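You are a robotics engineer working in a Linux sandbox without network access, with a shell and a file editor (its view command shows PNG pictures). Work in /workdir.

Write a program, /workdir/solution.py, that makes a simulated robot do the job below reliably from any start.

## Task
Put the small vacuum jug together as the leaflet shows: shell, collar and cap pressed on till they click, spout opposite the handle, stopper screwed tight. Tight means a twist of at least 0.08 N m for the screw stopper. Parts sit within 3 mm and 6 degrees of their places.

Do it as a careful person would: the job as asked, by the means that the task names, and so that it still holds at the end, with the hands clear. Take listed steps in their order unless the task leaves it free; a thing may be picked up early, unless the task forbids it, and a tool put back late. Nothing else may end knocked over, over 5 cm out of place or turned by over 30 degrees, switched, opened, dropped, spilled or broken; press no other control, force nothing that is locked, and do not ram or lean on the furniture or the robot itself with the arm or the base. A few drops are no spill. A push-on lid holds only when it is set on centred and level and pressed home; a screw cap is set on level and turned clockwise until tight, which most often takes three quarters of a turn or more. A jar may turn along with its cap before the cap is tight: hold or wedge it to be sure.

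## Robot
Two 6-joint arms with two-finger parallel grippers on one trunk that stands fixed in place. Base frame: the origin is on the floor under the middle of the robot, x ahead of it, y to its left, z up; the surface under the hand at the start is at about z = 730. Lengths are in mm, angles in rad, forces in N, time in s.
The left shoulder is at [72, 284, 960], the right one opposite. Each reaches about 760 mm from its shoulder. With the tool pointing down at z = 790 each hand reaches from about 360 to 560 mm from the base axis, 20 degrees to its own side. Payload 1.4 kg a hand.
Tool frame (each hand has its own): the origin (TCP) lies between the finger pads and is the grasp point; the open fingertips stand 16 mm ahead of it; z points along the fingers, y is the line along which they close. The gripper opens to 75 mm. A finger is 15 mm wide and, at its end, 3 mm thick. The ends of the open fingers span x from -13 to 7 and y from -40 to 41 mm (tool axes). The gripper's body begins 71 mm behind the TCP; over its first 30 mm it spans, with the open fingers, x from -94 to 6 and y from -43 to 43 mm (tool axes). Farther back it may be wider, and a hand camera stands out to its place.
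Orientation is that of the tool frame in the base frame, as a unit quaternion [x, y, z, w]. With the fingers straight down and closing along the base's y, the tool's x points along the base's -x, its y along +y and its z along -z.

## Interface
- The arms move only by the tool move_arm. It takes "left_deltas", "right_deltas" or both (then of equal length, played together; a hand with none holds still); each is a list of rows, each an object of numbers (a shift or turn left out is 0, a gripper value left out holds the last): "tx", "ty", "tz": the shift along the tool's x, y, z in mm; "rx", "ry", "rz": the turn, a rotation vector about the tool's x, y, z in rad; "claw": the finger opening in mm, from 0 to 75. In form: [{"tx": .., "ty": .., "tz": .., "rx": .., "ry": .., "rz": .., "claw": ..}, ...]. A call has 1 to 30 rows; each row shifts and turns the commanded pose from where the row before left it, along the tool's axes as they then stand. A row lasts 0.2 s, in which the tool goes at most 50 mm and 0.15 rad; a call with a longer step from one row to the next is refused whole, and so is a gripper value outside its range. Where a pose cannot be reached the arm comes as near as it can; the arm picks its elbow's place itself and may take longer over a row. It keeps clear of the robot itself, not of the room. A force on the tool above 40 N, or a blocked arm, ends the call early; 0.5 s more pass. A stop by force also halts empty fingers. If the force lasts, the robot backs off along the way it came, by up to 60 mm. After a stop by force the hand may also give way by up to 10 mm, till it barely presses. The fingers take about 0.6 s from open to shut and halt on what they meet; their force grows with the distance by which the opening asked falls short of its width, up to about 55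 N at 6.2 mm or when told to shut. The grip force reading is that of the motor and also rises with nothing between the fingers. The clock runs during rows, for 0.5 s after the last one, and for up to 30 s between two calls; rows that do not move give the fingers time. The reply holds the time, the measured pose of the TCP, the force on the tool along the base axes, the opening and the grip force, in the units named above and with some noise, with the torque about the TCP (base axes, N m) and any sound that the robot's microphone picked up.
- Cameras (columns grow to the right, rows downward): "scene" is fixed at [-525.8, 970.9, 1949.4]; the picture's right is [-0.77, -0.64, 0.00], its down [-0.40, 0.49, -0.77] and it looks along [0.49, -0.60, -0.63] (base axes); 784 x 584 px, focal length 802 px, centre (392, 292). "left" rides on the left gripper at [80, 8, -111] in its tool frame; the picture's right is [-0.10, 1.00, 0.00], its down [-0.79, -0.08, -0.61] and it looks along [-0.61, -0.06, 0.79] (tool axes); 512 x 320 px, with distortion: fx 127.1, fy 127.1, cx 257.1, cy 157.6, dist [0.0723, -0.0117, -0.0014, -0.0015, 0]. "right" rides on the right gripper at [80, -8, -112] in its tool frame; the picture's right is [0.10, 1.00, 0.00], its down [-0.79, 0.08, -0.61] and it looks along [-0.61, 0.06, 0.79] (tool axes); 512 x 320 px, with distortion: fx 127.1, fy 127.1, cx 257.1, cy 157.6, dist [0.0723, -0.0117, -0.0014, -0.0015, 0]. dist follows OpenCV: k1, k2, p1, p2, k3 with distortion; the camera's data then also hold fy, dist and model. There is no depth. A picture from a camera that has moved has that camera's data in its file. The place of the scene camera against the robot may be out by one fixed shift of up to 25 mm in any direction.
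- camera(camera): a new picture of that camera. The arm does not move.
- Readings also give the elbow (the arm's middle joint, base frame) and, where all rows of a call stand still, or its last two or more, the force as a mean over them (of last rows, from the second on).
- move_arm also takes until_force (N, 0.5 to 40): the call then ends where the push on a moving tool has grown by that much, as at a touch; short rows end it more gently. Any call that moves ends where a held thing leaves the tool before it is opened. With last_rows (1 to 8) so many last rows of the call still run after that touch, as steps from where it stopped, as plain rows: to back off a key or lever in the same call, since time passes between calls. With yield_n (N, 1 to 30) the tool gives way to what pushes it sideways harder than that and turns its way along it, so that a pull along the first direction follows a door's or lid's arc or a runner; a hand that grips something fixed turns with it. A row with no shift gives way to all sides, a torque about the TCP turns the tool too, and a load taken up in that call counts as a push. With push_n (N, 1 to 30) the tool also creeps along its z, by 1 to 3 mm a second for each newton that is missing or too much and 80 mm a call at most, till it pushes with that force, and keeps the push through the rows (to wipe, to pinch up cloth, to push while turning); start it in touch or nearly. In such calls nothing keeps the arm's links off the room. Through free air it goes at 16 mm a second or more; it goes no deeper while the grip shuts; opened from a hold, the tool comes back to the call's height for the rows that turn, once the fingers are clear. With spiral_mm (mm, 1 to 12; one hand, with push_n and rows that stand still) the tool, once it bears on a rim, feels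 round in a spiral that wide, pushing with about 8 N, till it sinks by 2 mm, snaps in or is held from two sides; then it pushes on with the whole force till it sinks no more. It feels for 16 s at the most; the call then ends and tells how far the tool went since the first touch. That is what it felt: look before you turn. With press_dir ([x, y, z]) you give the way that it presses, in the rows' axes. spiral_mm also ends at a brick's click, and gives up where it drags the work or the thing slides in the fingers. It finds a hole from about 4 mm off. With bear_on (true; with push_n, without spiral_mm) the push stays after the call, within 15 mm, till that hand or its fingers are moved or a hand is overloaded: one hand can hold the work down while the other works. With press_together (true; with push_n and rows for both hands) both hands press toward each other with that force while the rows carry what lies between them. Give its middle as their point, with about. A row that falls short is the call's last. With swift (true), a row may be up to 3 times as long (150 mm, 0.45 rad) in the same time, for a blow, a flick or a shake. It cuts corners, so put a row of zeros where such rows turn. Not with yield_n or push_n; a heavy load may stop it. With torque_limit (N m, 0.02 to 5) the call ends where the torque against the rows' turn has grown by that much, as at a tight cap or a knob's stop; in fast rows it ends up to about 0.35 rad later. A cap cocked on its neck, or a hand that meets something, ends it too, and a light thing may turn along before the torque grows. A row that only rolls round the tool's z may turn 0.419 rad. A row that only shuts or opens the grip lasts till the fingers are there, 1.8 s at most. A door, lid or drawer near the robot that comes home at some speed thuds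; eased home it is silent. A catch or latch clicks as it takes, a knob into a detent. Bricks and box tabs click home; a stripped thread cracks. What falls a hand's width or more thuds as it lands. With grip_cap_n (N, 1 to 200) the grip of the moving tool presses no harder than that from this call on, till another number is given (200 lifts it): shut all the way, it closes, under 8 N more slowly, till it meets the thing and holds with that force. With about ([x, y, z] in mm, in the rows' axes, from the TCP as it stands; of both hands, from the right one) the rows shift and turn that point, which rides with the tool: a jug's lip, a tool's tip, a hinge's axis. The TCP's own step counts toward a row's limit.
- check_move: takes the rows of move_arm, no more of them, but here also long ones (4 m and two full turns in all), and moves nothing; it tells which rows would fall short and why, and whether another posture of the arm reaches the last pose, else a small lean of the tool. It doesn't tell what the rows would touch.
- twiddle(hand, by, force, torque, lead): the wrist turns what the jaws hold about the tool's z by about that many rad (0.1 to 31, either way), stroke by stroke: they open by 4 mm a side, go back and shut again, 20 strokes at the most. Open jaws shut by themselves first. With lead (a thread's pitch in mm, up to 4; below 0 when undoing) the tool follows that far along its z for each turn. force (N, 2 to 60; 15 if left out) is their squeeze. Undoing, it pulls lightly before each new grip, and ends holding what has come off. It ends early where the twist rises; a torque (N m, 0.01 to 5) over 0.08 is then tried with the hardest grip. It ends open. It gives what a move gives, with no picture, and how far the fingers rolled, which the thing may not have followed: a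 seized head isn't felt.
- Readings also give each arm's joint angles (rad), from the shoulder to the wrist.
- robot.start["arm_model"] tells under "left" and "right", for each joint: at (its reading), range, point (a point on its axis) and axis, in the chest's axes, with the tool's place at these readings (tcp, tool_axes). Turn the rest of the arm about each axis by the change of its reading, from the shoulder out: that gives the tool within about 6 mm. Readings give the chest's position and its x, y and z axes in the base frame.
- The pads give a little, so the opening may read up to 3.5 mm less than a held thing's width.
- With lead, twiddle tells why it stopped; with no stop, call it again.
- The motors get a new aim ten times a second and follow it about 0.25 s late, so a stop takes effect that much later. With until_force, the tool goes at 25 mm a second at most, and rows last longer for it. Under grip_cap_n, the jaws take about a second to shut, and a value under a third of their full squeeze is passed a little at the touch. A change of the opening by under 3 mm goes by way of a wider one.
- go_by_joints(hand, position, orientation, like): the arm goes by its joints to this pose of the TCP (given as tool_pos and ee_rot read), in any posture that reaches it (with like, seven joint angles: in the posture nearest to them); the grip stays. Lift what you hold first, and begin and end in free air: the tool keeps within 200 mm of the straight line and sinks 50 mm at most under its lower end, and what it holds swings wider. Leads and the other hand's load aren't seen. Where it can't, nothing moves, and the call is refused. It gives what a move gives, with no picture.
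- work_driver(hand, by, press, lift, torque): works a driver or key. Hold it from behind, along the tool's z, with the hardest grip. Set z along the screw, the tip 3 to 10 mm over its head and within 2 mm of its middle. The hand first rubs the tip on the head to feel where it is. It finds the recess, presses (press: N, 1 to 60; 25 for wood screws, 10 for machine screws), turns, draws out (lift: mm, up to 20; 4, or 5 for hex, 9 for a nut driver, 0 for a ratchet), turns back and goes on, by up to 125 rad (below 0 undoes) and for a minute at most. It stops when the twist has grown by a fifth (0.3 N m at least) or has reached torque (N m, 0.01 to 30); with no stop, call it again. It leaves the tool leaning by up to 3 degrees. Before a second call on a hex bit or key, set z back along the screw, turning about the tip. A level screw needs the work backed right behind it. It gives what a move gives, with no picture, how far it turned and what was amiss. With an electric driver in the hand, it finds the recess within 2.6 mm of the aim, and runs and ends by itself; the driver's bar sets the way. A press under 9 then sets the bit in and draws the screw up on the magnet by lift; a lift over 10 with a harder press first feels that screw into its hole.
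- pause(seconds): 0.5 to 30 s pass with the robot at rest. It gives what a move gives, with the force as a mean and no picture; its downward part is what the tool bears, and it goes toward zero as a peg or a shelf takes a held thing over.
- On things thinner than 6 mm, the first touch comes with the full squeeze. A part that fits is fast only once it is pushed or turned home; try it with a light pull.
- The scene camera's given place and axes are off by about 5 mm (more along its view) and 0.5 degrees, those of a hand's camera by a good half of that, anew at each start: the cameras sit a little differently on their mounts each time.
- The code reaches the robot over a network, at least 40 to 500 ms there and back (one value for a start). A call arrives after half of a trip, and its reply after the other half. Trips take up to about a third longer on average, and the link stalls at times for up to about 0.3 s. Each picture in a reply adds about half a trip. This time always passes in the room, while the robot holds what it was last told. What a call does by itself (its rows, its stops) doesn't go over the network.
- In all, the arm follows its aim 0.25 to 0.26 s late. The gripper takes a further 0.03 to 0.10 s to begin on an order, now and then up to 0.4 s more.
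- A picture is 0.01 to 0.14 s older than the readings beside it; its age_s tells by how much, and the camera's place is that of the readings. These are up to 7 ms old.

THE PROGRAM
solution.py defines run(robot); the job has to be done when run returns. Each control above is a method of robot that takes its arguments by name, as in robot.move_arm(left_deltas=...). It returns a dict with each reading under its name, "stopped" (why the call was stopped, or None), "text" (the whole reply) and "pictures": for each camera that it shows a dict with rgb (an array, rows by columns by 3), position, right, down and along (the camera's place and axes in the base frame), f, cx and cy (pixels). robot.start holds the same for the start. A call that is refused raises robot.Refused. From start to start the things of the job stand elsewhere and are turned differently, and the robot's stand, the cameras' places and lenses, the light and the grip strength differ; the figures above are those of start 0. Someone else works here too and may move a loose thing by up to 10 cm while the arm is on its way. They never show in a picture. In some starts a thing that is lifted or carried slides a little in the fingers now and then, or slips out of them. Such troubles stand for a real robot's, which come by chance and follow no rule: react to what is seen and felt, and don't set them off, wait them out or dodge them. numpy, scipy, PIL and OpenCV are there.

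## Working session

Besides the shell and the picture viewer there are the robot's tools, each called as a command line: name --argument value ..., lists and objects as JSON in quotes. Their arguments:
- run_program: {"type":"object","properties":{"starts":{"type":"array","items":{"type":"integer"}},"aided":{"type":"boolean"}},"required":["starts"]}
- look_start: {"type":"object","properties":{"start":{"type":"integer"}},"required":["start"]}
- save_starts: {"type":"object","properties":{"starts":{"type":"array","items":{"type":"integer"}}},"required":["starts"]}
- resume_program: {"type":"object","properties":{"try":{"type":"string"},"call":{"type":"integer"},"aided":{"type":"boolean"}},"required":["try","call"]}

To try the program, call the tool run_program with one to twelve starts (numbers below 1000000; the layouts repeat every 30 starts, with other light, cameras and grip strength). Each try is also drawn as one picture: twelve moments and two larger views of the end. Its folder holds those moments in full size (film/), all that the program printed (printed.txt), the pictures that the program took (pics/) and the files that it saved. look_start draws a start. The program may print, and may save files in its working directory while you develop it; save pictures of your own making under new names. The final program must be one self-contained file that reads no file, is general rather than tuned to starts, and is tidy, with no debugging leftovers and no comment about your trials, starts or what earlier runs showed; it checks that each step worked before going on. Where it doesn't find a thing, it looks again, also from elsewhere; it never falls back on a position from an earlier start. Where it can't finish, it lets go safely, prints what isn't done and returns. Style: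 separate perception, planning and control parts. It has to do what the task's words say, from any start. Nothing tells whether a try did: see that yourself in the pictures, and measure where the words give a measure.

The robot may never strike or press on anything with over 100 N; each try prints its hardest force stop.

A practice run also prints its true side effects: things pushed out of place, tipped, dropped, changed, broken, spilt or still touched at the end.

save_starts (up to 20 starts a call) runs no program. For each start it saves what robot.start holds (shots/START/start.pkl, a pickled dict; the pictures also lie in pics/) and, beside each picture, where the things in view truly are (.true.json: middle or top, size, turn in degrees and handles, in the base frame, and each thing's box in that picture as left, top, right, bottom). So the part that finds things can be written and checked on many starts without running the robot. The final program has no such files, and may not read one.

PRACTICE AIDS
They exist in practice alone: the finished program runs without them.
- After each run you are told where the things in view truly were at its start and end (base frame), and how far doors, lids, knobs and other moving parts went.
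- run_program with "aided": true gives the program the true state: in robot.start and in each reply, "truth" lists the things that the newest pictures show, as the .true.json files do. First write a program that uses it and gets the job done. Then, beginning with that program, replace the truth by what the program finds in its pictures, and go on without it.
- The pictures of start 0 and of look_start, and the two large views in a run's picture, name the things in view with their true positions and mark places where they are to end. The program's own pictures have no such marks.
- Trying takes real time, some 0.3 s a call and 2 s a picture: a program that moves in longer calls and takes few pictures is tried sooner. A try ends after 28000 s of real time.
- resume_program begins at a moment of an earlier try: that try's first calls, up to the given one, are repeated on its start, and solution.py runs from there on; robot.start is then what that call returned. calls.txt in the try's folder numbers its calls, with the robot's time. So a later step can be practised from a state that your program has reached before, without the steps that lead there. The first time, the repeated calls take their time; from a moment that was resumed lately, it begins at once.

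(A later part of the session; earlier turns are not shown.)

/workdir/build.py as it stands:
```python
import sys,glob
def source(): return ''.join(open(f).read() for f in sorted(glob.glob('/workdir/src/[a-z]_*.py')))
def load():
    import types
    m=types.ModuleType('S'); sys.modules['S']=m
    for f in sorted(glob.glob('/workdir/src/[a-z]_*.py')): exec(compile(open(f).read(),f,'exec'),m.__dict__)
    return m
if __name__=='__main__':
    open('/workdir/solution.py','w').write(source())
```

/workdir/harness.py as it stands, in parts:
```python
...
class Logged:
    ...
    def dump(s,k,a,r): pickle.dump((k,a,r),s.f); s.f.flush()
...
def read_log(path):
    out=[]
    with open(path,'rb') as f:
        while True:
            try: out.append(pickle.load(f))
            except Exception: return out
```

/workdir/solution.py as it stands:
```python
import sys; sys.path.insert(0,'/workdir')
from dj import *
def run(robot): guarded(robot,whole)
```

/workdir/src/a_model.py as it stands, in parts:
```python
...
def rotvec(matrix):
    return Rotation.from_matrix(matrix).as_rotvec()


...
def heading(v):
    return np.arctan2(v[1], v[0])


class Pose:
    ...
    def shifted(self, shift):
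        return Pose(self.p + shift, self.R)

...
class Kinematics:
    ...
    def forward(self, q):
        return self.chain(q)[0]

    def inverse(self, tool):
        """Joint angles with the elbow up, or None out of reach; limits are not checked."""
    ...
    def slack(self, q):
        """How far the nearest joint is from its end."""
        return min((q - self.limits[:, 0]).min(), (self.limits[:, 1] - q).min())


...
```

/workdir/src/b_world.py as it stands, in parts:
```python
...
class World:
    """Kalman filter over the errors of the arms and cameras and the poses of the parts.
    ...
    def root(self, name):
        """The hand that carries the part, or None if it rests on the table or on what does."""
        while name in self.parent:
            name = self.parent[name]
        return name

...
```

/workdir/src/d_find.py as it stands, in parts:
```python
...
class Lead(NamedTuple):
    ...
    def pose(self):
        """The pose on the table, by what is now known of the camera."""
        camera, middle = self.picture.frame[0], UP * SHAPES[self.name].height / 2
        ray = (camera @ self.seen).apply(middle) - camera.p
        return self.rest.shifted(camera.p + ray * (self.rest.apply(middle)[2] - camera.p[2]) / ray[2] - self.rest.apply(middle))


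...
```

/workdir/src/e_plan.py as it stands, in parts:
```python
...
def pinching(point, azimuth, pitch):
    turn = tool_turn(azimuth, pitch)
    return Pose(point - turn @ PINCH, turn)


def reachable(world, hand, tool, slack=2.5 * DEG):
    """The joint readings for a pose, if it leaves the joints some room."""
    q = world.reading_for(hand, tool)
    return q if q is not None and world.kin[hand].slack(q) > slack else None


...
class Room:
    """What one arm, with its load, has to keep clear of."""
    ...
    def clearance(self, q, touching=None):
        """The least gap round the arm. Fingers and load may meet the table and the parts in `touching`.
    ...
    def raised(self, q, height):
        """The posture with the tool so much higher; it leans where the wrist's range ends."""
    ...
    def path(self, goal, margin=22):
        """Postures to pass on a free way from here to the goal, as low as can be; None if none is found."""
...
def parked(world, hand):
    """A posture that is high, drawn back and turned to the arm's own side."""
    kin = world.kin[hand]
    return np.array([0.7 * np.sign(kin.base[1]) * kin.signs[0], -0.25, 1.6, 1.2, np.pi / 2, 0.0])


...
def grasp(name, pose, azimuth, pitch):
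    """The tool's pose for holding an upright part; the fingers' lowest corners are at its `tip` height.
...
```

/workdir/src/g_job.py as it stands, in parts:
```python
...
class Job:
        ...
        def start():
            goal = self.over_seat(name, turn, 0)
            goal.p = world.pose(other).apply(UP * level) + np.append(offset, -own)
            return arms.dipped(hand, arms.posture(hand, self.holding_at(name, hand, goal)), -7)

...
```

```bash
cd /workdir && sed -n 271,530p src/g_job.py
```

```text
    def sink(self, name, hand, turn, level=-2):
        """Lowers the part till it rests, or to a level above its seat."""
        while (height := self.height(name)) > level + 3:
            self.arms.glide(hand, self.holding_at(name, hand, self.over_seat(name, turn, max(height - 16, level))))
            if height - self.height(name) < 1.5:
                break

    def press(self, name, hand, forces):
        """Bears on the part with growing force, till it clicks. Tells whether it has."""
        arms, q = self.arms, self.arms.read(hand)
        per_newton = arms.strain(hand, self.world.pose(name).p, -UP)
        with contextlib.suppress(Trouble):
            for before, force in zip((0,) + forces, forces):
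                if not self.clicked:
                    arms.sway(hand, [q + per_newton * before, q + per_newton * force], 2, strength=1.1)
        return self.clicked

    def listen(self):
        self.hushed = len(self.arms.heard)

    @property
    def clicked(self):
        return "snap" in self.arms.heard[self.hushed:]

    def set_on(self, name, hand, turn):
        part = PARTS[name]
        self.bring(name, hand, turn)
        self.listen()
        self.thread(name, hand, turn)
        if name == "stopper":
            return self.start_thread(hand, turn)
        self.sink(name, hand, turn)
        if part.clicks:
            if not self.press(name, hand, PRESSES):
                raise Trouble("the %s did not click" % name)
        else:
            if self.height(name) > 1.5:
                self.press(name, hand, (3,))
            self.check_hold(name, hand, OTHER[hand])
            if self.height(name) > 3.5:
                raise Trouble("the %s does not go down to its place" % name)
        self.let_go(name, hand, part.on)
        self.jostle(None)
        self.check_seat(name, hand, OTHER[hand])

    def start_thread(self, hand, turn):
        """Lets the stopper go just above its thread, on which it centres itself."""
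        self.sink("stopper", hand, turn, Thread.DEPTH + 4.5)
        self.let_go("stopper", hand, "collar")
        self.check_thread(Thread.DEPTH, hand, OTHER[hand])

    def check_thread(self, height, *cameras):
        """Measures how high the stopper stands on its thread."""
        world, seat = self.world, seat_of(self.world, "stopper")
        world.put("stopper", "collar", seat.shifted(UP * height), [0.8, 0.8, 2, 1.5 * DEG, 1.5 * DEG, 0])
        self.confirm("stopper", *cameras)
        if world.pose("stopper").tilt > 4 * DEG or self.height("stopper") > Thread.DEPTH + 2.5:
            raise Trouble("the stopper does not sit on its thread")
        return self.height("stopper")

    def stroke(self, hand, pitch, azimuths, thread):
        """Grips the stopper and turns it till the wrist's range ends or it is tight. Gives the last azimuth."""
        world, arms, azimuth = self.world, self.arms, azimuths[0]
        arms.settle(hand, stopper_grasp(world, azimuth, pitch, thread.height))
        arms.fingers(hand, 0)
        self.feel_hold("stopper", hand)
        while azimuth > azimuths[-1] + 0.5 * DEG and not thread.tight:
            step = min(thread.step, azimuth - azimuths[-1])
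            azimuth -= step
            arms.follow(hand, [arms.posture(hand, stopper_grasp(world, azimuth, pitch, thread.height - thread.bearing))], 12)
            thread.note(step, arms.twist(hand, world.pose("stopper").p))
        arms.relax(hand)
        arms.fingers(hand, opening("stopper"))
        return azimuth

    def screw(self):
        """Screws the stopper down stroke by stroke."""
        world, arms, thread = self.world, self.arms, self.screwed
        hand, pitch, azimuths = plan_strokes(world)

        def postures(run):
            return [arms.posture(hand, stopper_grasp(world, azimuth, pitch, thread.height + 2)) for azimuth in run]

        busy = postures(azimuths)
        arms.fingers(hand, opening("stopper"))
        self.go(hand, Room(world, hand).raised(busy[0], 40), busy)
        self.watch_seat("stopper", OTHER[hand], busy[::2] + [busy[len(busy) // 2]])
        arms.follow(hand, busy[:1], 8)
        while not thread.tight:
            if thread.turned > 3 * thread.TURNS:
                raise Trouble("the stopper does not get tight")
            thread.seen(self.check_thread(thread.height, hand, OTHER[hand]))
            last = self.stroke(hand, pitch, azimuths, thread)
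            self.jostle(None)
            if not thread.tight:
                arms.follow(hand, postures(azimuths[azimuths > last - DEG][::-1]), 20)
        arms.follow(hand, [Room(world, hand).raised(arms.read(hand), 40)], 8)
        world.put("stopper", "collar", seat_of(world, "stopper"), [0.8, 0.8, 2, 1.5 * DEG, 1.5 * DEG, 0])
        self.check_seat("stopper", hand, OTHER[hand])

    def check_seat(self, name, *cameras):
        """Makes sure that the part sits in its place, and from then on takes it to be there."""
        world, part = self.world, PARTS[name]
        self.confirm(name, *cameras)
        pose, seat = world.pose(name), seat_of(world, name)
        if np.linalg.norm(pose.p - seat.p) > 3.5 or pose.tilt > 4 * DEG:
            raise Trouble("the %s does not sit in its place" % name)
        world.put(name, part.on, Pose(np.append((pose.p + seat.p)[:2] / 2, seat.p[2]), rot(UP * pose.yaw)), SEATED)

    def fit(self, name):
        if self.world.parent[name] in PARTS:
            return self.reseat(name)
        for needed in {"shell": ("shell", "collar"), "collar": ("collar",)}.get(name, ()):
            self.inspect(needed)
        for _ in range(3):
            move, last = plan_move(self.world, name)
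            self.take(name, move)
            if last:
                return self.set_on(name, move.hand, move.goal.R)
            self.put_down(name, move.hand, move.goal)
        raise Trouble("the %s cannot be brought to the jug" % name)

    def place_foot(self):
        move = plan_site(self.world)
        if move is not None:
            self.take("foot", move)
            self.put_down("foot", move.hand, move.goal)

    # ---- putting things right

    def withdraw(self, name, hand):
        """Lifts a held part straight off the jug."""
        world = self.world
        if name not in world.jug() and "foot" in world.jug() and PARTS[name].on in world.parent:
            lift = headroom(world, name) + 14 - self.height(name)
            if lift > 0 and np.linalg.norm((world.pose(name).p - seat_of(world, name).p)[:2]) < 40:
                self.arms.relax(hand)
                self.arms.glide(hand, world.tool(hand).shifted(UP * lift))

    def reseat(self, name):
        """Looks again at a part that was let go on the jug; if it does not sit right, it is set on anew."""
        world, part = self.world, PARTS[name]
        if name == "stopper":
            return None
        world.loosen(name, [2, 2, 3, 4 * DEG, 4 * DEG, 2 * DEG])
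        for hand in HANDS:
            self.park(OTHER[hand])
            self.watch_seat(name, hand, [self.arms.read(OTHER[hand])])
            self.look(hand)
        with contextlib.suppress(Trouble):
            return self.check_seat(name, hand)
        if part.clicks and self.clicked:
            return world.put(name, part.on, self.over_seat(name, rot(UP * world.pose(name).yaw), 0), SEATED)
        move = plan_regrip(world, name, world.pose(name))
        self.grip(name, move)
        self.arms.weight[move.hand] = part.weight
        self.withdraw(name, move.hand)
        return self.set_on(name, move.hand, rot(UP * move.goal.yaw))

    def press_shoulder(self):
        """Presses the shell on the foot with the open fingertips, beside the collar."""
        world, arms = self.world, self.arms
        pose = seat_of(world, "collar").shifted(-44 * UP)
        move = plan_regrip(world, "collar", pose)
        hand, tool = move.hand, grasp("collar", pose, move.azimuth, move.pitch)
        top = max(world.pose(name).p[2] + SHAPES[name].height for name in world.jug())
        above = tool.shifted(UP * (top + 15 - pose.p[2] - PARTS["collar"].tip))
        arms.fingers(hand, OPEN)
        self.go(hand, Room(world, hand).raised(arms.posture(hand, tool), above.p[2] - tool.p[2]), [arms.posture(hand, tool)])
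        self.confirm("shell", hand)
        arms.settle(hand, above, rounds=2)
        arms.glide(hand, tool)
        self.press("shell", hand, PRESSES[:4])
        arms.relax(hand)
        arms.glide(hand, above)

    def press_again(self, name):
        """Grips a part that has come loose on the jug, turns it right and presses it home."""
        move = plan_regrip(self.world, name, self.world.pose(name))
        self.grip(name, move)
        self.arms.glide(move.hand, self.holding_at(name, move.hand, self.over_seat(name, rot(UP * move.goal.yaw), 0)))
        self.press(name, move.hand, PRESSES)
        self.let_go(name, move.hand, PARTS[name].on)
        self.check_seat(name, move.hand)

    def mend(self):
        """A pop tells that a joint has come apart: presses the joints one by one till one clicks."""
        while self.arms.heard.count("pop") > self.mended:
            self.listen()
            for name in ("shell", "collar", "cap"):
                if name in self.world.jug() and not self.clicked:
                    self.press_shoulder() if name == "shell" else self.press_again(name)
            self.mended += 1

    def free_hands(self):
        """Puts down what a hand still holds, and takes both hands up and away from the parts."""
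        world, arms = self.world, self.arms
        for hand in HANDS:
            arms.relax(hand)
            for name in [name for name, parent in world.parent.items() if parent == hand]:
                if world.gaps[hand] < 5:
                    arms.weight[hand] = 0
                    world.forget(name)
                elif name in self.done or PARTS[name].clicks and self.clicked and self.height(name) < 4:
                    self.let_go(name, hand, PARTS[name].on)
                else:
                    self.withdraw(name, hand)
                    self.find_jug() if len(world.jug()) > 1 else self.find(hand, OTHER[hand], "scene")
                    self.put_down(name, hand, plan_set_aside(world, name, hand))
            if 5 < world.gaps[hand] < OPEN - 2:
                arms.fingers(hand, min(OPEN, world.gaps[hand] + 20))
            room = Room(world, hand)
            if room.clearance(arms.read(hand)) < 10:
                arms.follow(hand, [room.raised(arms.read(hand), height) for height in (15, 30, 45)], 8)
            arms.fingers(hand, OPEN)

    def recover(self, name):
        """After a trouble: frees the hands, and finds out anew where the jug and the part are."""
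        world = self.world
        self.free_hands()
        if len(world.jug()) > 1:
            self.find_jug()
        if name in world.loose():
            world.forget(name)
        self.find(*sorted(HANDS, key=lambda hand: world.tool(hand).p[2]), "scene")

    # ---- the whole job

    def step(self, name):
        self.find("scene")
        if name == "buffer":
            self.place_foot()
        if name not in self.done:
            self.fit(name)
            if name == "stopper":
                self.screw()
            self.done.append(name)
        self.mend()

    def insist(self, name):
        """Does a step, and after a trouble puts things right and tries again."""
        for attempt in range(ATTEMPTS):
            try:
                if attempt:
                    self.recover(name)
                return self.step(name)
            except Trouble as trouble:
                print("%s: %s" % (name, trouble))
        raise Trouble("gave up on the " + name)

    def work(self):
        self.find(pictures=7)
        for name in list(PARTS)[1:]:
            self.insist(name)
        for hand in HANDS:
            self.park(hand)
```

```bash
cd /workdir && cat rep.sh; cat replay.py; cat dv.py | head -60; cat harness.py; ls runs/040_start106 | grep -v '^o_' | tr '\n' ' '
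```

```text
#!/bin/bash
# rep.sh RUNNO : compact report
for d in $(ls -d runs/$1_start* | sort -V); do echo "== $d $(grep -c DONE $d/out.txt) $(grep STATE $d/out.txt | tail -1 | cut -d' ' -f1,4-) $(grep END $d/out.txt | grep -oE ' (shel|coll|stop|cap)\([^)]*\)' | sed -E 's/\(-?[0-9]+,-?[0-9]+//; s/\)//' | tr -d '\n') $(grep '#stroke.*True' $d/out.txt | cut -d' ' -f3,4)"; grep -E "TROUBLE|trouble |CRASH|HEARD.*(pop|thud|crack)|#recov|Error" $d/out.txt | cut -c1-${2:-170}; done
"""exact offline replay of a run with the current src: python replay.py RUN [calls to save]; output in rp/RUN"""
import sys,os,shutil
sys.path.insert(0,'/workdir')
from harness import read_log
run=sys.argv[1]; L=read_log(f'/workdir/runs/{run}/log.pk')
class Fake:
    log=True; Refused=RuntimeError; start=L[0][2]; n=0
    def __getattr__(s,k):
        def call(**a):
            s.n+=1
            if s.n>=len(L) or L[s.n][0]!=k or L[s.n][1]!=a: print(run,'diverged at',s.n,'of',len(L)); os._exit(0)
            return L[s.n][2]
        return call
d=f'/workdir/rp/{run}'; shutil.rmtree(d,ignore_errors=True); os.makedirs(d); os.chdir(d)
import dj; dj.SAVE_AT+=list(map(int,sys.argv[2:])); dj.cv2.imwrite=lambda *a:0; dj.overlay=lambda *a:dj.np.zeros((1,1,3))
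g={}; exec(open(f'/workdir/runs/{run}/solution.py').read(),g); g['run'](Fake()); os.remove('log.pk'); print(run,'ok')
import build, numpy as np, cv2, pickle
S=build.load()
from devlib import sheet, load_start
from geo import NAMES, truth_pos
np.set_printoptions(suppress=True,linewidth=200,precision=2)
def truth_table(things):
    out={}
    for t in things:
        if t['name'] in NAMES:
            n=NAMES[t['name']]; out[n]=(truth_pos(t),np.radians(t['yaw'])+(np.pi if n=='shell' else 0),t['tilt'])
    return out
def read_pose(r,h): return S.Pose(r[h+'_tool_pos'],S.Rotation.from_quat(r[h+'_ee_rot']).as_matrix())
def overlay(W,pic,scale=2,balls=False,names=None,crop=None):
    im=cv2.resize(pic.rgb,None,fx=scale,fy=scale,interpolation=cv2.INTER_CUBIC)
    for o in S.outlines(W,pic,names if names is not None else list(W.parent)):
        for (u,v),w in zip((o.pixels+.5)*scale-.5,o.weights):
            cv2.circle(im,(int(round(u)),int(round(v))),0 if scale<4 else 1,(0,255,0) if w>.7 else (0,255,255),-1)
    if balls:
        cam=pic.frame[0]; h,w=pic.rgb.shape[:2]
        u,v=np.meshgrid(np.arange(w),np.arange(h)); px=np.stack([u,v],-1).reshape(-1,1,2).astype('f4')
        K=np.array([[pic.focal[0],0,pic.centre[0]],[0,pic.focal[1],pic.centre[1]],[0,0,1]])
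        xy=cv2.undistortPoints(px,K,pic.dist).reshape(-1,2); P=cam.apply(np.c_[xy,np.ones(len(xy))]*3000)
        m=np.concatenate([S.behind_balls(pic.arms,p,cam.p) for p in np.array_split(P,20)]).reshape(h,w)
        m=cv2.resize(m.astype('u1'),None,fx=scale,fy=scale,interpolation=cv2.INTER_NEAREST)
        cv2.drawContours(im,cv2.findContours(m,cv2.RETR_LIST,cv2.CHAIN_APPROX_NONE)[0],-1,(255,0,255),1)
    if crop is not None: im=im[crop[1]*scale:crop[3]*scale,crop[0]*scale:crop[2]*scale]
    return im
def side_view(W,pic,name,pose=None,px=4,draw=True,span=None):
    """picture warped onto the vertical plane through the part's axis that faces the camera"""
    S.outlines(W,pic,[]); cam=pic.frame[0]; P=pose or pic.poses[name]; sh=S.SHAPES[name]; eye=P.local(cam.p)
    a=S.unit(eye*[1,1,0]); r=np.cross(S.UP,a); w,z0,z1=span or (sh.radius+8,-12,sh.height+14)
    x=np.arange(-w,w,1/px); z=np.arange(z1,z0,-1/px)
    X=P.apply(x[None,:,None]*r+z[:,None,None]*S.UP)
    im=cv2.remap(pic.rgb,pic.project(cam.local(X)).astype('f4'),None,cv2.INTER_CUBIC)
    im=(255*np.clip(im/max(np.percentile(im,99),60),0,1)**.8).astype('u1')
    if draw:
        pts=sh.body_outline(eye,3)[0]; t=(eye@a)/((eye-pts)@a); Q=eye+(pts-eye)*t[:,None]
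        for u,v in zip((Q@r+w)*px,(z1-Q[:,2])*px): cv2.circle(im,(int(round(u)),int(round(v))),0,(0,255,0),-1)
    for zz in range(int(z0/10)*10,int(z1),10): cv2.putText(im,str(zz),(0,int((z1-zz)*px)+4),0,.3,(255,0,0))
    return im,np.degrees(np.arctan2(eye[2]-sh.height/2,np.hypot(*eye[:2]))),np.linalg.norm(eye-S.UP*sh.height/2)
def replay(run,cb=None):
    from harness import read_log
    L=read_log(f'/workdir/runs/{run}/log.pk') if not run.startswith('006') else pickle.load(open(f'/workdir/runs/{run}/log.pkl','rb'))
    W=S.World(L[0][2]); pics=[]; seen={}
    for i,(k,a,r) in enumerate(L):
        for n,(p,y,t) in truth_table(r.get('truth') or []).items():
            if t: W.forget(n)
            elif n not in W.parent or np.linalg.norm(p-seen[n])>4: W.put_on_table(n,p[:2],2); seen[n]=p
        if 'left_tool_pos' in r and i:
            for h in S.HANDS: W.note_tool(h,read_pose(r,h)); W.gaps[h]=r[h+'_finger_gap']
        for c,d in (r.get('pictures') or {}).items():
            pic=W.stamp(S.Picture(c,d)); v=S.fit_picture(W,pic,list(W.parent)); S.outlines(W,pic,[])
            pics.append((i,pic,v,{n:pic.frame[0].inv()@p for n,p in pic.poses.items()}))
            if cb: cb(W,i,pic,v)
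    return W,pics
"""dev wrapper: logs every call for offline study"""
import pickle, zlib, numpy as np, time
class Logged:
    def __init__(s,robot,first=0):
        s.robot=robot; s.start=robot.start; s.Refused=robot.Refused; s.n=first; s.f=open('log.pk','wb'); s.dump('start',{},robot.start); s.truth={}; s.note(robot.start)
    def dump(s,k,a,r): pickle.dump((k,a,r),s.f); s.f.flush()
    def note(s,r):
        for t in r.get('truth') or []: s.truth[t['name']]=dict(t,call=s.n)
    def __getattr__(s,k):
        def call(**a):
            r=getattr(s.robot,k)(**a); s.n+=1; s.dump(k,a,r); s.note(r); return r
        return call
def read_log(path):
    out=[]
    with open(path,'rb') as f:
        while True:
            try: out.append(pickle.load(f))
            except Exception: return out
calls.txt film film.png log.pk out.txt pics printed.txt priors.pk solution.py state_pre_buffer.pk state_pre_collar.pk state_pre_infuser.pk state_pre_liner.pk state_pre_seal.pk state_pre_shell.pk state_pre_stopper.pk state_t256.pk state_t271.pk state_t302.pk state_t316.pk state_t344.pk state_t372.pk state_t50.pk state_trouble.pk 
```

```bash
cd /workdir && grep -n -E "MOVE|trouble|TROUBLE|#rec|#found|DONE|STOP" runs/040_start106/out.txt | cut -c1-200 | tail -32; echo; grep -n -E "MOVE|trouble|TROUBLE|#rec|#found|DONE|STOP" runs/040_start111/out.txt | cut -c1-200 | tail -22
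```

```text
83:[50] trouble the buffer does not sit in its place  buff(356,56 z741-762 y-142 t4)
93:[58] #recovered foo:6 buf:8 lin:6 she:8 sea:7 col:7 inf:6 sto:7 cap:6
106:[69] DONE buffer
109:[70] MOVE liner left pitch 20 az 0 [559.0 340.4 729.9] -> [350.3 58.3 746.1]
142:[102] DONE liner
145:[103] MOVE shell left pitch 20 az 49 [334.6 415.5 730.0] -> [350.5 57.2 742.1]
189:[146] DONE shell
192:[147] MOVE seal left pitch 0 az 14 [346.3 193.1 730.2] -> [351.2 58.3 890.6]
219:[173] DONE seal
222:[174] MOVE collar right pitch 20 az -27 [407.8 -203.6 729.8] -> [350.3 58.0 876.1]
256:[207] DONE collar
259:[208] MOVE infuser left pitch 10 az -15 [501.5 154.7 729.9] -> [350.3 57.9 851.0]
300:[248] DONE infuser
303:[249] MOVE stopper right pitch 27 az 60 [232.6 19.4 730.1] -> [350.6 57.7 908.9]
311:[256] trouble no free way for the right arm  stop(240,17 z730-757 y171 t0)
323:[265] #recovered foo:6 buf:8 lin:7 she:6 sea:8 col:6 inf:7 sto:7 cap:6
326:[266] MOVE stopper right pitch 27 az 60 [232.9 19.6 730.0] -> [350.7 57.7 909.0]
332:[271] trouble no free way for the right arm  stop(240,17 z730-757 y171 t0)
343:[279] #recovered foo:6 buf:8 lin:7 she:6 sea:8 col:6 inf:7 sto:7 cap:6
346:[280] MOVE stopper left pitch 20 az -119 [233.0 19.5 730.0] -> [350.7 57.6 909.0]
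369:[302] trouble the fingers do not hold the stopper  stop(240,17 z730-757 y171 t0)
380:[310] #recovered foo:7 buf:8 lin:7 she:7 sea:8 col:7 inf:7 sto:7 cap:6
383:[311] MOVE stopper left pitch 10 az -105 [232.7 20.1 730.0] -> [350.6 57.5 909.3]
389:[316] trouble no free way for the left arm  stop(240,17 z730-757 y171 t0)
400:[324] #recovered foo:7 buf:8 lin:7 she:7 sea:8 col:7 inf:7 sto:7 cap:6
403:[325] MOVE stopper left pitch 10 az -105 [232.9 19.6 730.0] -> [350.6 57.5 909.4]
423:[344] trouble the fingers do not hold the stopper  stop(240,17 z730-757 y171 t0)
434:[352] #recovered foo:7 buf:8 lin:7 she:7 sea:8 col:7 inf:7 sto:7 cap:6
437:[353] MOVE stopper left pitch 10 az -105 [232.7 20.1 730.0] -> [350.6 57.3 909.5]
457:[372] trouble the fingers do not hold the stopper  stop(240,17 z730-757 y171 t0)
459:[372] TROUBLE gave up on the stopper  stop(240,17 z730-757 y171 t0)
460:[372] STATE trouble t=881 cpu=81 rss=333

119:[100] DONE liner
122:[101] MOVE shell left pitch 20 az 84 [463.5 547.4 730.1] -> [350.9 74.6 741.9]
178:[156] DONE shell
181:[157] MOVE seal left pitch 0 az 59 [216.3 341.9 730.3] -> [350.4 74.9 890.2]
190:[165] trouble no free way for the left arm  seal(219,338 z730-740 y154 t0)
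201:[173] #recovered foo:3 buf:2 lin:2 she:3 sea:4 col:3 inf:4 sto:4 cap:2
204:[174] MOVE seal left pitch 0 az 59 [216.4 341.8 730.1] -> [350.4 74.9 890.2]
210:[179] trouble no free way for the left arm  seal(219,338 z730-740 y154 t0)
221:[187] #recovered foo:3 buf:2 lin:2 she:3 sea:4 col:3 inf:4 sto:3 cap:2
224:[188] MOVE seal left pitch 0 az 60 [216.4 341.8 730.1] -> [350.4 74.9 890.1]
230:[193] trouble no free way for the left arm  seal(219,338 z730-740 y154 t0)
241:[201] #recovered foo:3 buf:2 lin:2 she:3 sea:4 col:3 inf:4 sto:3 cap:2
244:[202] MOVE seal left pitch 0 az 59 [216.4 341.8 730.1] -> [350.4 74.9 890.1]
250:[207] trouble no free way for the left arm  seal(219,338 z730-740 y154 t0)
261:[215] #recovered foo:3 buf:2 lin:2 she:3 sea:4 col:3 inf:4 sto:4 cap:3
264:[216] MOVE seal left pitch 0 az 59 [216.4 341.9 730.1] -> [350.4 74.9 890.1]
270:[221] trouble no free way for the left arm  seal(219,338 z730-740 y154 t0)
281:[229] #recovered foo:3 buf:2 lin:2 she:3 sea:4 col:3 inf:4 sto:4 cap:3
284:[230] MOVE seal left pitch 0 az 60 [216.4 341.8 730.1] -> [350.4 74.9 890.1]
290:[235] trouble no free way for the left arm  seal(219,338 z730-740 y154 t0)
292:[235] TROUBLE gave up on the seal  seal(219,338 z730-740 y154 t0)
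293:[235] STATE trouble t=608 cpu=56 rss=355
```

```bash
cd /workdir && sed -n '181,191p' runs/040_start111/out.txt | cut -c1-230; echo; sed -n '303,311p;346,369p' runs/040_start106/out.txt | cut -c1-230; cat > t30.py <<'E'
from dv import *
from S import *
import sys
def load(run,tag):
    d,arms,n=pickle.load(open(f'runs/{run}/state_{tag}.pk','rb')); return d['world'],arms,d
if __name__=='__main__':
  for run,tag,name,hand,az,p in (('040_start111','t165','seal','left',59,0),('040_start106','t256','stopper','right',60,27),('040_start106','t316','stopper','left',-105,10)):
    W,arms,d=load(run,tag); R=Room(W,hand); q=reachable(W,hand,grasp(name,W.pose(name),az*DEG,p*DEG))
    print(run,'q',q/DEG,'now',W.joints[hand].q/DEG,'root',W.root(name),R.clearance(W.joints[hand].q))
    for h in (0,10,20,30,45,60,100): print(h,R.raised(q,h)/DEG,'%.1f %.1f'%(R.clearance(R.raised(q,h)),R.clearance(R.raised(q,h),[name])))
    print(W.kin[hand].limits.T/DEG)
E
OMP_NUM_THREADS=1 python t30.py
```

```text
[157] MOVE seal left pitch 0 az 59 [216.3 341.9 730.3] -> [350.4 74.9 890.2]
[158] take/grip/fingers l [353.3 73.6 926.1] F [-0.5 0.7 -3.8] gap 75.0  
[159] grip/go/travel l [226.9 345.9 832.5] F [0.4 -0.1 1.0] gap 75.0  
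[160] grip/go/travel l [218.9 342.8 783.3] F [-0.3 -1.3 2.1] gap 75.0  
[161] go/travel/take_over l [221.0 343.2 782.9] F [-0.7 -0.1 -0.3] gap 75.0  
[162] go/park/travel r [282.6 -473.0 1091.1] F [1.0 1.2 -2.3] gap 75.0  
[163] go/park/travel r [280.8 -471.6 1090.3] F [1.5 1.1 -1.7] gap 75.0  
[164] grip/go/travel l [219.7 342.4 782.2] F [2.2 0.3 0.6] gap 75.0  
[165] go/travel/take_over l [220.1 342.8 782.1] F [-0.6 0.1 -0.2] gap 75.0  
[165] trouble no free way for the left arm  seal(219,338 z730-740 y154 t0)
[165] STATE t165 t=542 cpu=43 rss=355

[249] MOVE stopper right pitch 27 az 60 [232.6 19.4 730.1] -> [350.6 57.7 908.9]
[250] take/grip/fingers r [315.0 -47.9 846.2] F [-0.5 -0.4 1.7] gap 74.9  
[251] go/park/travel l [272.2 476.0 1091.0] F [3.8 1.7 3.2] gap 58.1  
[252] grip/go/travel r [257.8 -74.3 959.0] F [0.4 -0.8 2.1] gap 74.9  
[253] grip/go/travel r [230.2 19.2 814.0] F [0.4 0.5 1.8] gap 74.9  
[254] go/travel/take_over r [231.3 21.6 815.0] F [0.1 0.4 -0.8] gap 74.9  
[255] grip/go/travel r [231.3 20.4 811.1] F [-0.6 0.3 3.4] gap 74.9  
[256] go/travel/take_over r [231.9 21.9 811.5] F [0.1 -0.2 -1.5] gap 74.9  
[256] trouble no free way for the right arm  stop(240,17 z730-757 y171 t0)
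[280] MOVE stopper left pitch 20 az -119 [233.0 19.5 730.0] -> [350.7 57.6 909.0]
[281] take/grip/fingers l [270.9 476.2 1090.1] F [1.4 0.1 0.5] gap 74.9  
[282] go/park/travel r [389.3 -369.1 1145.8] F [3.3 -0.2 4.0] gap 74.9  
[283] go/park/travel r [270.3 -473.6 1090.6] F [3.0 -0.3 2.9] gap 74.9  
[284] grip/go/travel l [434.9 19.6 1111.6] F [-4.3 2.8 -4.8] gap 74.9  
[285] grip/go/travel l [234.9 18.9 800.1] F [1.1 -0.3 1.7] gap 74.9  
[286]   look left shel 0.62/0.4 coll 0.97/0.2 stop 0.88/1.0  | true [240.0 17.0] z730-757 t0 err [-7.7 2.6 0.5]
[287] take/grip/line l [234.6 18.5 798.6] F [-0.4 0.9 1.7] gap 74.9  
[288] grip/line/take_over l [235.1 18.6 798.8] F [-1.9 1.3 -0.7] gap 74.9  
[289] grip/settle/sway l [235.5 17.9 790.1] F [-1.2 1.0 1.5] gap 74.9  
[290] settle/sway/take_over l [235.9 17.5 790.4] F [-1.2 1.4 -0.8] gap 74.9  
[291]   look left shel 0.63/0.4 coll 0.44/0.2 stop 0.90/1.0  | true [240.0 17.0] z730-757 t0 err [-7.7 2.8 0.5]
[292] grip/settle/sway l [237.0 16.3 789.3] F [-0.9 2.5 1.4] gap 74.9  
[293] settle/sway/take_over l [237.1 16.0 789.6] F [-0.6 0.5 -0.1] gap 74.9  
[294] grip/settle/sway l [237.6 14.3 788.7] F [-0.4 1.2 1.6] gap 74.9  
[295] settle/sway/take_over l [237.8 14.1 789.1] F [-1.0 2.6 -0.4] gap 74.9  
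[296] grip/settle/sway l [238.8 12.9 788.2] F [-1.2 1.4 1.0] gap 74.9  
[297] settle/sway/take_over l [239.1 12.7 788.5] F [-2.0 2.4 0.0] gap 74.9  
[298] grip/settle/sway l [239.2 12.9 786.5] F [-1.1 1.4 1.6] gap 74.9  
[299] settle/sway/take_over l [239.3 12.6 786.7] F [-2.3 2.3 -0.5] gap 74.9  
[300] grip/settle/sway l [240.0 11.6 786.3] F [-0.5 1.3 2.2] gap 74.9  
[301] settle/sway/take_over l [240.3 11.4 786.5] F [-1.3 2.1 0.4] gap 74.9  
[302] take/grip/fingers l [240.5 10.9 787.0] F [-0.4 0.8 0.3] gap 0.0  
[302] trouble the fingers do not hold the stopper  stop(240,17 z730-757 y171 t0)
040_start111 q [-21.07  15.79 152.11  14.    92.15  38.34] now [-21.08   4.92 149.    27.69  92.06  39.11] root None 36.222557789882124
0 [-21.07  15.79 152.11  14.    92.15  38.35] 2.7 27.8
10 [-21.07  12.9  151.7   17.3   92.15  38.35] 12.2 30.8
20 [-21.07  10.13 151.16  20.61  92.15  38.35] 18.0 34.4
30 [-21.07   7.49 150.5   23.9   92.15  38.35] 26.2 35.2
45 [-21.07   3.8  149.3   28.8   92.15  38.35] 36.8 36.8
60 [-21.07   0.45 147.85  33.6   92.15  38.35] 39.9 39.9
100 [-21.07  -6.78 142.92  45.76  92.15  38.35] 52.3 52.3
[[-148.    -88.     18.75  -88.      2.   -118.  ]
 [ 173.    118.    175.     88.    178.    118.  ]]
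040_start106 q [ 63.19  24.58 131.33  -6.48  92.39   3.4 ] now [ 63.35  14.39 128.21   5.99  92.57   4.  ] root None 23.88651188202747
0 [ 63.19  24.57 131.33  -6.48  92.39   3.4 ] 9.1 9.1
10 [ 63.19  22.68 130.88  -4.14  92.39   3.4 ] 9.2 10.1
20 [ 63.19  20.85 130.34  -1.77  92.39   3.4 ] 12.9 12.9
30 [ 63.19  19.1  129.71   0.61  92.39   3.4 ] 15.4 15.4
45 [ 63.19  16.63 128.59   4.2   92.39   3.4 ] 19.5 19.5
60 [ 63.19  14.35 127.27   7.8   92.39   3.4 ] 23.0 23.0
100 [ 63.19   9.27 122.8   17.36  92.39   3.4 ] 37.5 37.5
[[-148.    -88.     18.74  -88.      2.   -118.  ]
 [ 173.    118.    175.     88.    178.    118.  ]]
040_start106 q [ 61.25  29.84 119.58  19.55  81.77 -44.63] now [ 60.16  23.07 117.37  27.32  79.35 -49.26] root None 11.52617291867272
0 [ 61.26  29.84 119.58  19.55  81.78 -44.62] 9.1 9.2
10 [ 61.26  28.26 119.1   21.61  81.78 -44.62] 9.2 10.1
20 [ 61.26  26.74 118.54  23.69  81.78 -44.62] 10.6 10.6
30 [ 61.26  25.29 117.88  25.8   81.78 -44.62] 12.8 12.8
45 [ 61.26  23.23 116.74  29.    81.78 -44.62] 16.6 16.6
60 [ 61.26  21.34 115.4   32.23  81.78 -44.62] 22.7 22.7
100 [ 61.26  17.13 110.91  40.93  81.78 -44.62] 36.5 36.5
[[-148.    -88.     18.77  -88.      2.   -118.  ]
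 [ 173.    118.    175.     88.    178.    118.  ]]
```

```bash
cd /workdir && cat > t31.py <<'E'
from harness import read_log
import glob,re,collections,os
import numpy as np
np.set_printoptions(suppress=True,precision=1,linewidth=200)
for d in sorted(glob.glob('runs/0[34]*_start*')):
    if not os.path.exists(d+'/log.pk'): continue
    L=read_log(d+'/log.pk'); c=0
    for i,(k,a,r) in enumerate(L):
        t=r.get('text','')
        if k=='move_arm' and ('out of reach' in t or r['stopped']):
            c+=1
            if c<3 or 'start106' in d and c<6:
                h='left' if 'left_deltas' in a else 'right'
                print(d[5:],i,h,len(a[h+'_deltas']),[l for l in t.splitlines() if 'reach' in l or 'stop' in l][0][:230],np.array(r[h+'_tool_pos']),np.degrees(r[h+'_joint angles']))
E
OMP_NUM_THREADS=1 python t31.py | cut -c1-400
```

```text
033_start2 57 left 16 stopped in row 8 (left hand): the held thing left the tool; the commanded pose is now the measured one [386.3 115.6 945.7] [28.1 30.7  0.  72.9 73.7 88.8  7.5]
035_start0 227 right 14 right hand out of reach, approached as far as the arm can: row 3 (row 3: the arm would meet the robot's body; short by 4.0 mm and 0.017 rad) [ 218.7 -252.7  818.6] [ 11.8 -17.5   0.  157.6  28.2  74.  -49.3]
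035_start0 229 right 14 right hand out of reach, approached as far as the arm can: row 3 (row 3: the arm would meet the robot's body; short by 6.0 mm and 0.035 rad) [ 218.7 -252.3  818.5] [ 12.  -17.5   0.  157.7  28.1  74.1 -49.4]
035_start11 26 left 3 stopped in row 3 (left hand): the held thing left the tool; the commanded pose is now the measured one [292.6 302.1 763.9] [ -1.1  14.2   0.  144.9  10.6  96.2  27.4]
035_start5 127 left 29 stopped in row 8 (left hand): the held thing left the tool; the commanded pose is now the measured one [ 525.6  397.1 1050.2] [-11.8  32.4   0.   48.5  69.3  88.5  -5.3]
035_start9 31 right 18 right hand out of reach, approached as far as the arm can: row 15 (row 15: the arm would meet the robot's body; short by 7.0 mm and 0.0 rad) [237.7  75.  845.1] [ 69.6  16.7   0.  126.7  -2.4  93.1 -37.6]
040_start103 18 left 16 left hand out of reach, approached as far as the arm can: row 15 (row 15: the arm would meet the robot's body; short by 15.0 mm and 0.035 rad) [228.6 330.9 946.1] [-10.5 -33.    0.  135.5  57.   91.4   5.8]
040_start103 20 left 11 left hand out of reach, approached as far as the arm can: row 2 (row 2: the arm would meet the robot's body; short by 4.0 mm and 0.105 rad) [229.  330.8 946.1] [-10.2 -33.    0.  135.6  56.8  91.1   3.3]
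040_start106 253 right 15 right hand out of reach, approached as far as the arm can: row 13 (row 13: the arm would meet the robot's body; short by 3.0 mm and 0.0 rad) [228.3  26.  831.7] [ 63.4  14.2   0.  127.2   8.5  92.5   3.8]
040_start106 255 right 2 right hand out of reach, approached as far as the arm can: row 1 (row 1: the arm would meet the robot's body; short by 12.0 mm and 0.0 rad) [229.8  26.9 829. ] [ 63.2  14.4   0.  128.2   6.3  92.4   3.9]
040_start106 268 right 2 right hand out of reach, approached as far as the arm can: row 1 (row 1: the arm would meet the robot's body; short by 11.0 mm and 0.017 rad) [231.2  29.7 827.5] [ 63.2  14.8   0.  128.4   4.9  92.4   3.9]
040_start106 270 right 2 right hand out of reach, approached as far as the arm can: row 1 (row 1: the arm would meet the robot's body; short by 7.0 mm and 0.017 rad) [232.4  31.1 826. ] [ 63.1  15.2   0.  128.5   4.3  92.4   3.8]
040_start106 287 left 11 left hand out of reach, approached as far as the arm can: row 3 (row 3: the arm would meet the robot's body; short by 4.0 mm and 0.0 rad) [235.6   2.6 812.1] [ 56.6  19.7   0.  121.8  25.2  71.  -63.4]
040_start107 32 right 3 right hand out of reach, approached as far as the arm can: row 2 (row 2: the arm would meet the robot's body; short by 7.0 mm and 0.017 rad) [318.7 -98.7 801.7] [ 51.   14.2   0.  142.    0.  129.8  73.2]
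040_start109 240 right 15 stopped in row 9 (right hand): the held thing left the tool; the commanded pose is now the measured one [487.8  48.5 849.5] [38.7 41.5  0.  85.2 12.2 88.2 -0.9]
040_start111 64 right 30 right hand out of reach, approached as far as the arm can: row 19 (row 19: the arm would meet the robot's body; short by 1.0 mm and 0.07 rad) [294.3 -36.4 897.9] [ 50.   -9.3   0.  158.7 -33.1 100.2  26.2]
040_start111 160 left 5 left hand out of reach, approached as far as the arm can: row 4 (row 4: the arm would meet the robot's body; short by 5.0 mm and 0.0 rad) [219.  338.6 790.4] [-21.1   4.9   0.  148.7  28.5  92.2  39.2]
040_start112 41 right 30 stopped in row 7 (right hand): the held thing left the tool; the commanded pose is now the measured one [ 651.9 -132.2  900.5] [15.7 50.6  0.  59.4 24.6 89.8  1.5]
040_start112 60 right 7 stopped in row 5 (right hand): the held thing left the tool; the commanded pose is now the measured one [ 618.4 -133.7  785.3] [16.6 52.   0.  85.7 -4.6 90.6  2.1]
```

```bash
cd /workdir && cat > exb.py <<'E'
from dv import *
from S import *
import time,pickle
def probe(robot):
    W=World(robot.start); rng=np.random.default_rng(int(abs(robot.start['left_tool_pos'][0])*10)); out=[]; t0=time.time()
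    for hand in HANDS:
        kin=W.kin[hand]; p=kin.forward(parked(W,hand))
        robot.go_by_joints(hand=hand,position=p.p.tolist(),orientation=Rotation.from_matrix(p.R).as_quat().tolist())
    while time.time()-t0<330 and len(out)<1500:
        hand=HANDS[len(out)%2]; kin=W.kin[hand]; side=np.sign(kin.base[1])
        pt=np.array([rng.uniform(90,230),side*rng.uniform(-130,520),rng.uniform(740,1050) if rng.random()<.6 else rng.uniform(740,820)])
        az=heading(pt+[110,0,0]-kin.base)+rng.normal(0,45*DEG); pitch=rng.uniform(-10,50)*DEG
        far=pinching(pt+[190,0,0],az,pitch); near=pinching(pt,az,pitch)
        qs=[kin.inverse(far.shifted([-x,0,0])) for x in np.arange(0,191,10)]
        ok=[q is not None and kin.slack(q)>1*DEG for q in qs]
        n=ok.index(False) if False in ok else len(ok)
        if n<10: continue
        way=[kin.forward(q) for q in np.linspace(parked(W,hand),qs[0],7)]+[kin.forward(q) for q in qs[1:n]]
        rows=[]
        for a,b in zip(way,way[1:]):
            s=a.inv()@b; rows.append(dict(zip(("tx","ty","tz","rx","ry","rz"),np.r_[s.p,rotvec(s.R)].tolist())))
        try: r=robot.check_move(**{hand+'_deltas':rows})
        except robot.Refused as e: r={'text':'refused '+str(e)}
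        out.append((hand,qs[:n],r['text']))
        if len(out)<4: print({k:v for k,v in r.items() if k!='pictures'})
    pickle.dump((robot.start,out),open('probe.pk','wb')); print(len(out))
E
cat > solution.py <<'E'
import sys; sys.path.insert(0,'/workdir')
from exb import *
def run(robot): probe(robot)
E
```

```text
(no output)
```

run_program --starts '[0,1]' --aided true

```text
start 0: the program ran to its end; ended at 239 s after 655 calls; force stops 0; side effects: none; picture: runs/041_start0/film.png
truly, at the start (base frame, mm): jug foot middle [389.0, -37.0, 741.0], turned 40.0 degrees; buffer ring middle [243.0, -129.0, 738.0], turned 104.0 degrees; silvered liner middle [273.0, 138.0, 805.0], turned -15.0 degrees; sealing ring middle [236.0, -37.0, 735.0], turned -136.0 degrees; tea infuser middle [217.0, -250.0, 770.0], turned -115.0 degrees; steel shell middle [346.0, 356.0, 804.0], turned -85.0 degrees; pouring collar middle [476.0, -299.0, 750.0], turned -160.0 degrees; screw stopper middle [374.0, -249.0, 743.0], turned 11.0 degrees; steel cap middle [332.0, -368.0, 737.0], turned 87.0 degrees; leaflet middle [677.0, 46.0, 863.0], turned -86.0 degrees
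truly, at the end (base frame, mm): jug foot middle [389.0, -37.0, 741.0], turned 40.0 degrees; buffer ring middle [243.0, -129.0, 738.0], turned 104.0 degrees; silvered liner middle [273.0, 138.0, 805.0], turned -15.0 degrees; sealing ring middle [236.0, -37.0, 735.0], turned -136.0 degrees; tea infuser middle [217.0, -250.0, 770.0], turned -115.0 degrees; steel shell middle [346.0, 356.0, 804.0], turned -85.0 degrees; pouring collar middle [476.0, -299.0, 750.0], turned -160.0 degrees; screw stopper middle [374.0, -249.0, 743.0], turned 11.0 degrees; steel cap middle [332.0, -368.0, 737.0], turned 87.0 degrees
centre': [243.0, -129.0, 738.0], 'size': [54.0, 54.0, 16.0], 'yaw': 104.0, 'tilt': 0, 'foot_top_z': [730.0, 746.0]}, {'name': 'silvered liner', 'centre': [273.0, 138.0, 805.0], 'size': [80.0, 80.0, 150.0], 'yaw': -15.0, 'tilt': 0, 'foot_top_z': [730.0, 880.0]}, {'name': 'sealing ring', 'centre': [236.0, -37.0, 735.0], 'size': [51.0, 51.0, 10.0], 'yaw': -136.0, 'tilt': 0, 'foot_top_z': [730.0, 740.0]}, {'name': 'tea infuser', 'centre': [217.0, -250.0, 770.0], 'size': [41.0, 41.0, 80.0], 'yaw': -115.0, 'tilt': 0, 'foot_top_z': [730.0, 810.0]}, {'name': 'steel shell', 'centre': [346.0, 356.0, 804.0], 'size': [151.0, 107.0, 148.0], 'yaw': -85.0, 'tilt': 0, 'foot_top_z': [730.0, 878.0]}, {'name': 'pouring collar', 'centre': [476.0, -299.0, 750.0], 'size': [76.0, 59.0, 41.0], 'yaw': -160.0, 'tilt': 0, 'foot_top_z': [730.0, 771.0]}, {'name': 'screw stopper', 'centre': [374.0, -249.0, 743.0], 'size': [54.0, 54.0, 27.0], 'yaw': 11.0, 'tilt': 0, 'foot_top_z': [730.0, 757.0]}, {'name': 'steel cap', 'centre': [332.0, -368.0, 737.0], 'size': [60.0, 60.0, 15.0], 'yaw': 87.0, 'tilt': 0, 'foot_top_z': [730.0, 745.0]}]}
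{'stopped': None, 'text': 'every row is in reach', 'every row is in reach': '', 'truth': [{'name': 'jug foot', 'centre': [389.0, -37.0, 741.0], 'size': [108.0, 108.0, 23.0], 'yaw': 40.0, 'tilt': 0, 'foot_top_z': [730.0, 753.0]}, {'name': 'buffer ring', 'centre': [243.0, -129.0, 738.0], 'size': [54.0, 54.0, 16.0], 'yaw': 104.0, 'tilt': 0, 'foot_top_z': [730.0, 746.0]}, {'name': 'silvered liner', 'centre': [273.0, 138.0, 805.0], 'size': [80.0, 80.0, 150.0], 'yaw': -15.0, 'tilt': 0, 'foot_top_z': [730.0, 880.0]}, {'name': 'sealing ring', 'centre': [236.0, -37.0, 735.0], 'size': [51.0, 51.0, 10.0], 'yaw': -136.0, 'tilt': 0, 'foot_top_z': [730.0, 740.0]}, {'name': 'tea infuser', 'centre': [217.0, -250.0, 770.0], 'size': [41.0, 41.0, 80.0], 'yaw': -115.0, 'tilt': 0, 'foot_top_z': [730.0, 810.0]}, {'name': 'steel shell', 'centre': [346.0, 356.0, 804.0], 'size': [151.0, 107.0, 148.0], 'yaw': -85.0, 'tilt': 0, 'foot_top_z': [730.0, 878.0]}, {'name': 'pouring collar', 'centre': [476.0, -299.0, 750.0], 'size': [76.0, 59.0, 41.0], 'yaw': -160.0, 'tilt': 0, 'foot_top_z': [730.0, 771.0]}, {'name': 'screw stopper', 'centre': [374.0, -249.0, 743.0], 'size': [54.0, 54.0, 27.0], 'yaw': 11.0, 'tilt': 0, 'foot_top_z': [730.0, 757.0]}, {'name': 'steel cap', 'centre': [332.0, -368.0, 737.0], 'size': [60.0, 60.0, 15.0], 'yaw': 87.0, 'tilt': 0, 'foot_top_z': [730.0, 745.0]}]}
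653

start 1: the program ran to its end; ended at 88 s after 1117 calls; force stops 0; side effects: none; picture: runs/041_start1/film.png
truly, at the start (base frame, mm): jug foot middle [325.0, 44.0, 741.0], turned -179.0 degrees; buffer ring middle [439.0, 75.0, 738.0], turned 95.0 degrees; silvered liner middle [575.0, 262.0, 805.0], turned -176.0 degrees; sealing ring middle [293.0, 189.0, 735.0], turned -77.0 degrees; tea infuser middle [481.0, -154.0, 770.0], turned 110.0 degrees; steel shell middle [382.0, 337.0, 804.0], turned -124.0 degrees; pouring collar middle [263.0, -251.0, 750.0], turned -114.0 degrees; screw stopper middle [458.0, -256.0, 743.0], turned -45.0 degrees; steel cap middle [368.0, -105.0, 737.0], turned -23.0 degrees; leaflet middle [729.0, -54.0, 863.0], turned -91.0 degrees
truly, at the end (base frame, mm): jug foot middle [325.0, 44.0, 741.0], turned -179.0 degrees; buffer ring middle [439.0, 75.0, 738.0], turned 95.0 degrees; silvered liner middle [575.0, 262.0, 805.0], turned -176.0 degrees; sealing ring middle [293.0, 189.0, 735.0], turned -77.0 degrees; tea infuser middle [481.0, -154.0, 770.0], turned 110.0 degrees; steel shell middle [382.0, 337.0, 804.0], turned -124.0 degrees; pouring collar middle [263.0, -251.0, 750.0], turned -114.0 degrees; screw stopper middle [458.0, -256.0, 743.0], turned -45.0 degrees; steel cap middle [368.0, -105.0, 737.0], turned -23.0 degrees
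0, 51.0, 10.0], 'yaw': -77.0, 'tilt': 0, 'foot_top_z': [730.0, 740.0]}, {'name': 'tea infuser', 'centre': [481.0, -154.0, 770.0], 'size': [41.0, 41.0, 80.0], 'yaw': 110.0, 'tilt': 0, 'foot_top_z': [730.0, 810.0]}, {'name': 'steel shell', 'centre': [382.0, 337.0, 804.0], 'size': [151.0, 107.0, 148.0], 'yaw': -124.0, 'tilt': 0, 'foot_top_z': [730.0, 878.0]}, {'name': 'pouring collar', 'centre': [263.0, -251.0, 750.0], 'size': [76.0, 59.0, 41.0], 'yaw': -114.0, 'tilt': 0, 'foot_top_z': [730.0, 771.0]}, {'name': 'screw stopper', 'centre': [458.0, -256.0, 743.0], 'size': [54.0, 54.0, 27.0], 'yaw': -45.0, 'tilt': 0, 'foot_top_z': [730.0, 757.0]}, {'name': 'steel cap', 'centre': [368.0, -105.0, 737.0], 'size': [60.0, 60.0, 15.0], 'yaw': -23.0, 'tilt': 0, 'foot_top_z': [730.0, 745.0]}]}
{'stopped': None, 'text': "left hand would fall short: row 18, 19, 20, 21, 22, 23, 24, 25 (row 18: the arm would meet the robot's body; short by 3.0 mm and 0.0 rad; no clear posture reaches the last pose from here)", 'left hand would fall short': "row 18, 19, 20, 21, 22, 23, 24, 25 (row 18: the arm would meet the robot's body; short by 3.0 mm and 0.0 rad; no clear posture reaches the last pose from here)", 'truth': [{'name': 'jug foot', 'centre': [325.0, 44.0, 741.0], 'size': [108.0, 108.0, 23.0], 'yaw': -179.0, 'tilt': 0, 'foot_top_z': [730.0, 753.0]}, {'name': 'buffer ring', 'centre': [439.0, 75.0, 738.0], 'size': [54.0, 54.0, 16.0], 'yaw': 95.0, 'tilt': 0, 'foot_top_z': [730.0, 746.0]}, {'name': 'silvered liner', 'centre': [575.0, 262.0, 805.0], 'size': [80.0, 80.0, 150.0], 'yaw': -176.0, 'tilt': 0, 'foot_top_z': [730.0, 880.0]}, {'name': 'sealing ring', 'centre': [293.0, 189.0, 735.0], 'size': [51.0, 51.0, 10.0], 'yaw': -77.0, 'tilt': 0, 'foot_top_z': [730.0, 740.0]}, {'name': 'tea infuser',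 'centre': [481.0, -154.0, 770.0], 'size': [41.0, 41.0, 80.0], 'yaw': 110.0, 'tilt': 0, 'foot_top_z': [730.0, 810.0]}, {'name': 'steel shell', 'centre': [382.0, 337.0, 804.0], 'size': [151.0, 107.0, 148.0], 'yaw': -124.0, 'tilt': 0, 'foot_top_z': [730.0, 878.0]}, {'name': 'pouring collar', 'centre': [263.0, -251.0, 750.0], 'size': [76.0, 59.0, 41.0], 'yaw': -114.0, 'tilt': 0, 'foot_top_z': [730.0, 771.0]}, {'name': 'screw stopper', 'centre': [458.0, -256.0, 743.0], 'size': [54.0, 54.0, 27.0], 'yaw': -45.0, 'tilt': 0, 'foot_top_z': [730.0, 757.0]}, {'name': 'steel cap', 'centre': [368.0, -105.0, 737.0], 'size': [60.0, 60.0, 15.0], 'yaw': -23.0, 'tilt': 0, 'foot_top_z': [730.0, 745.0]}]}
1115
```

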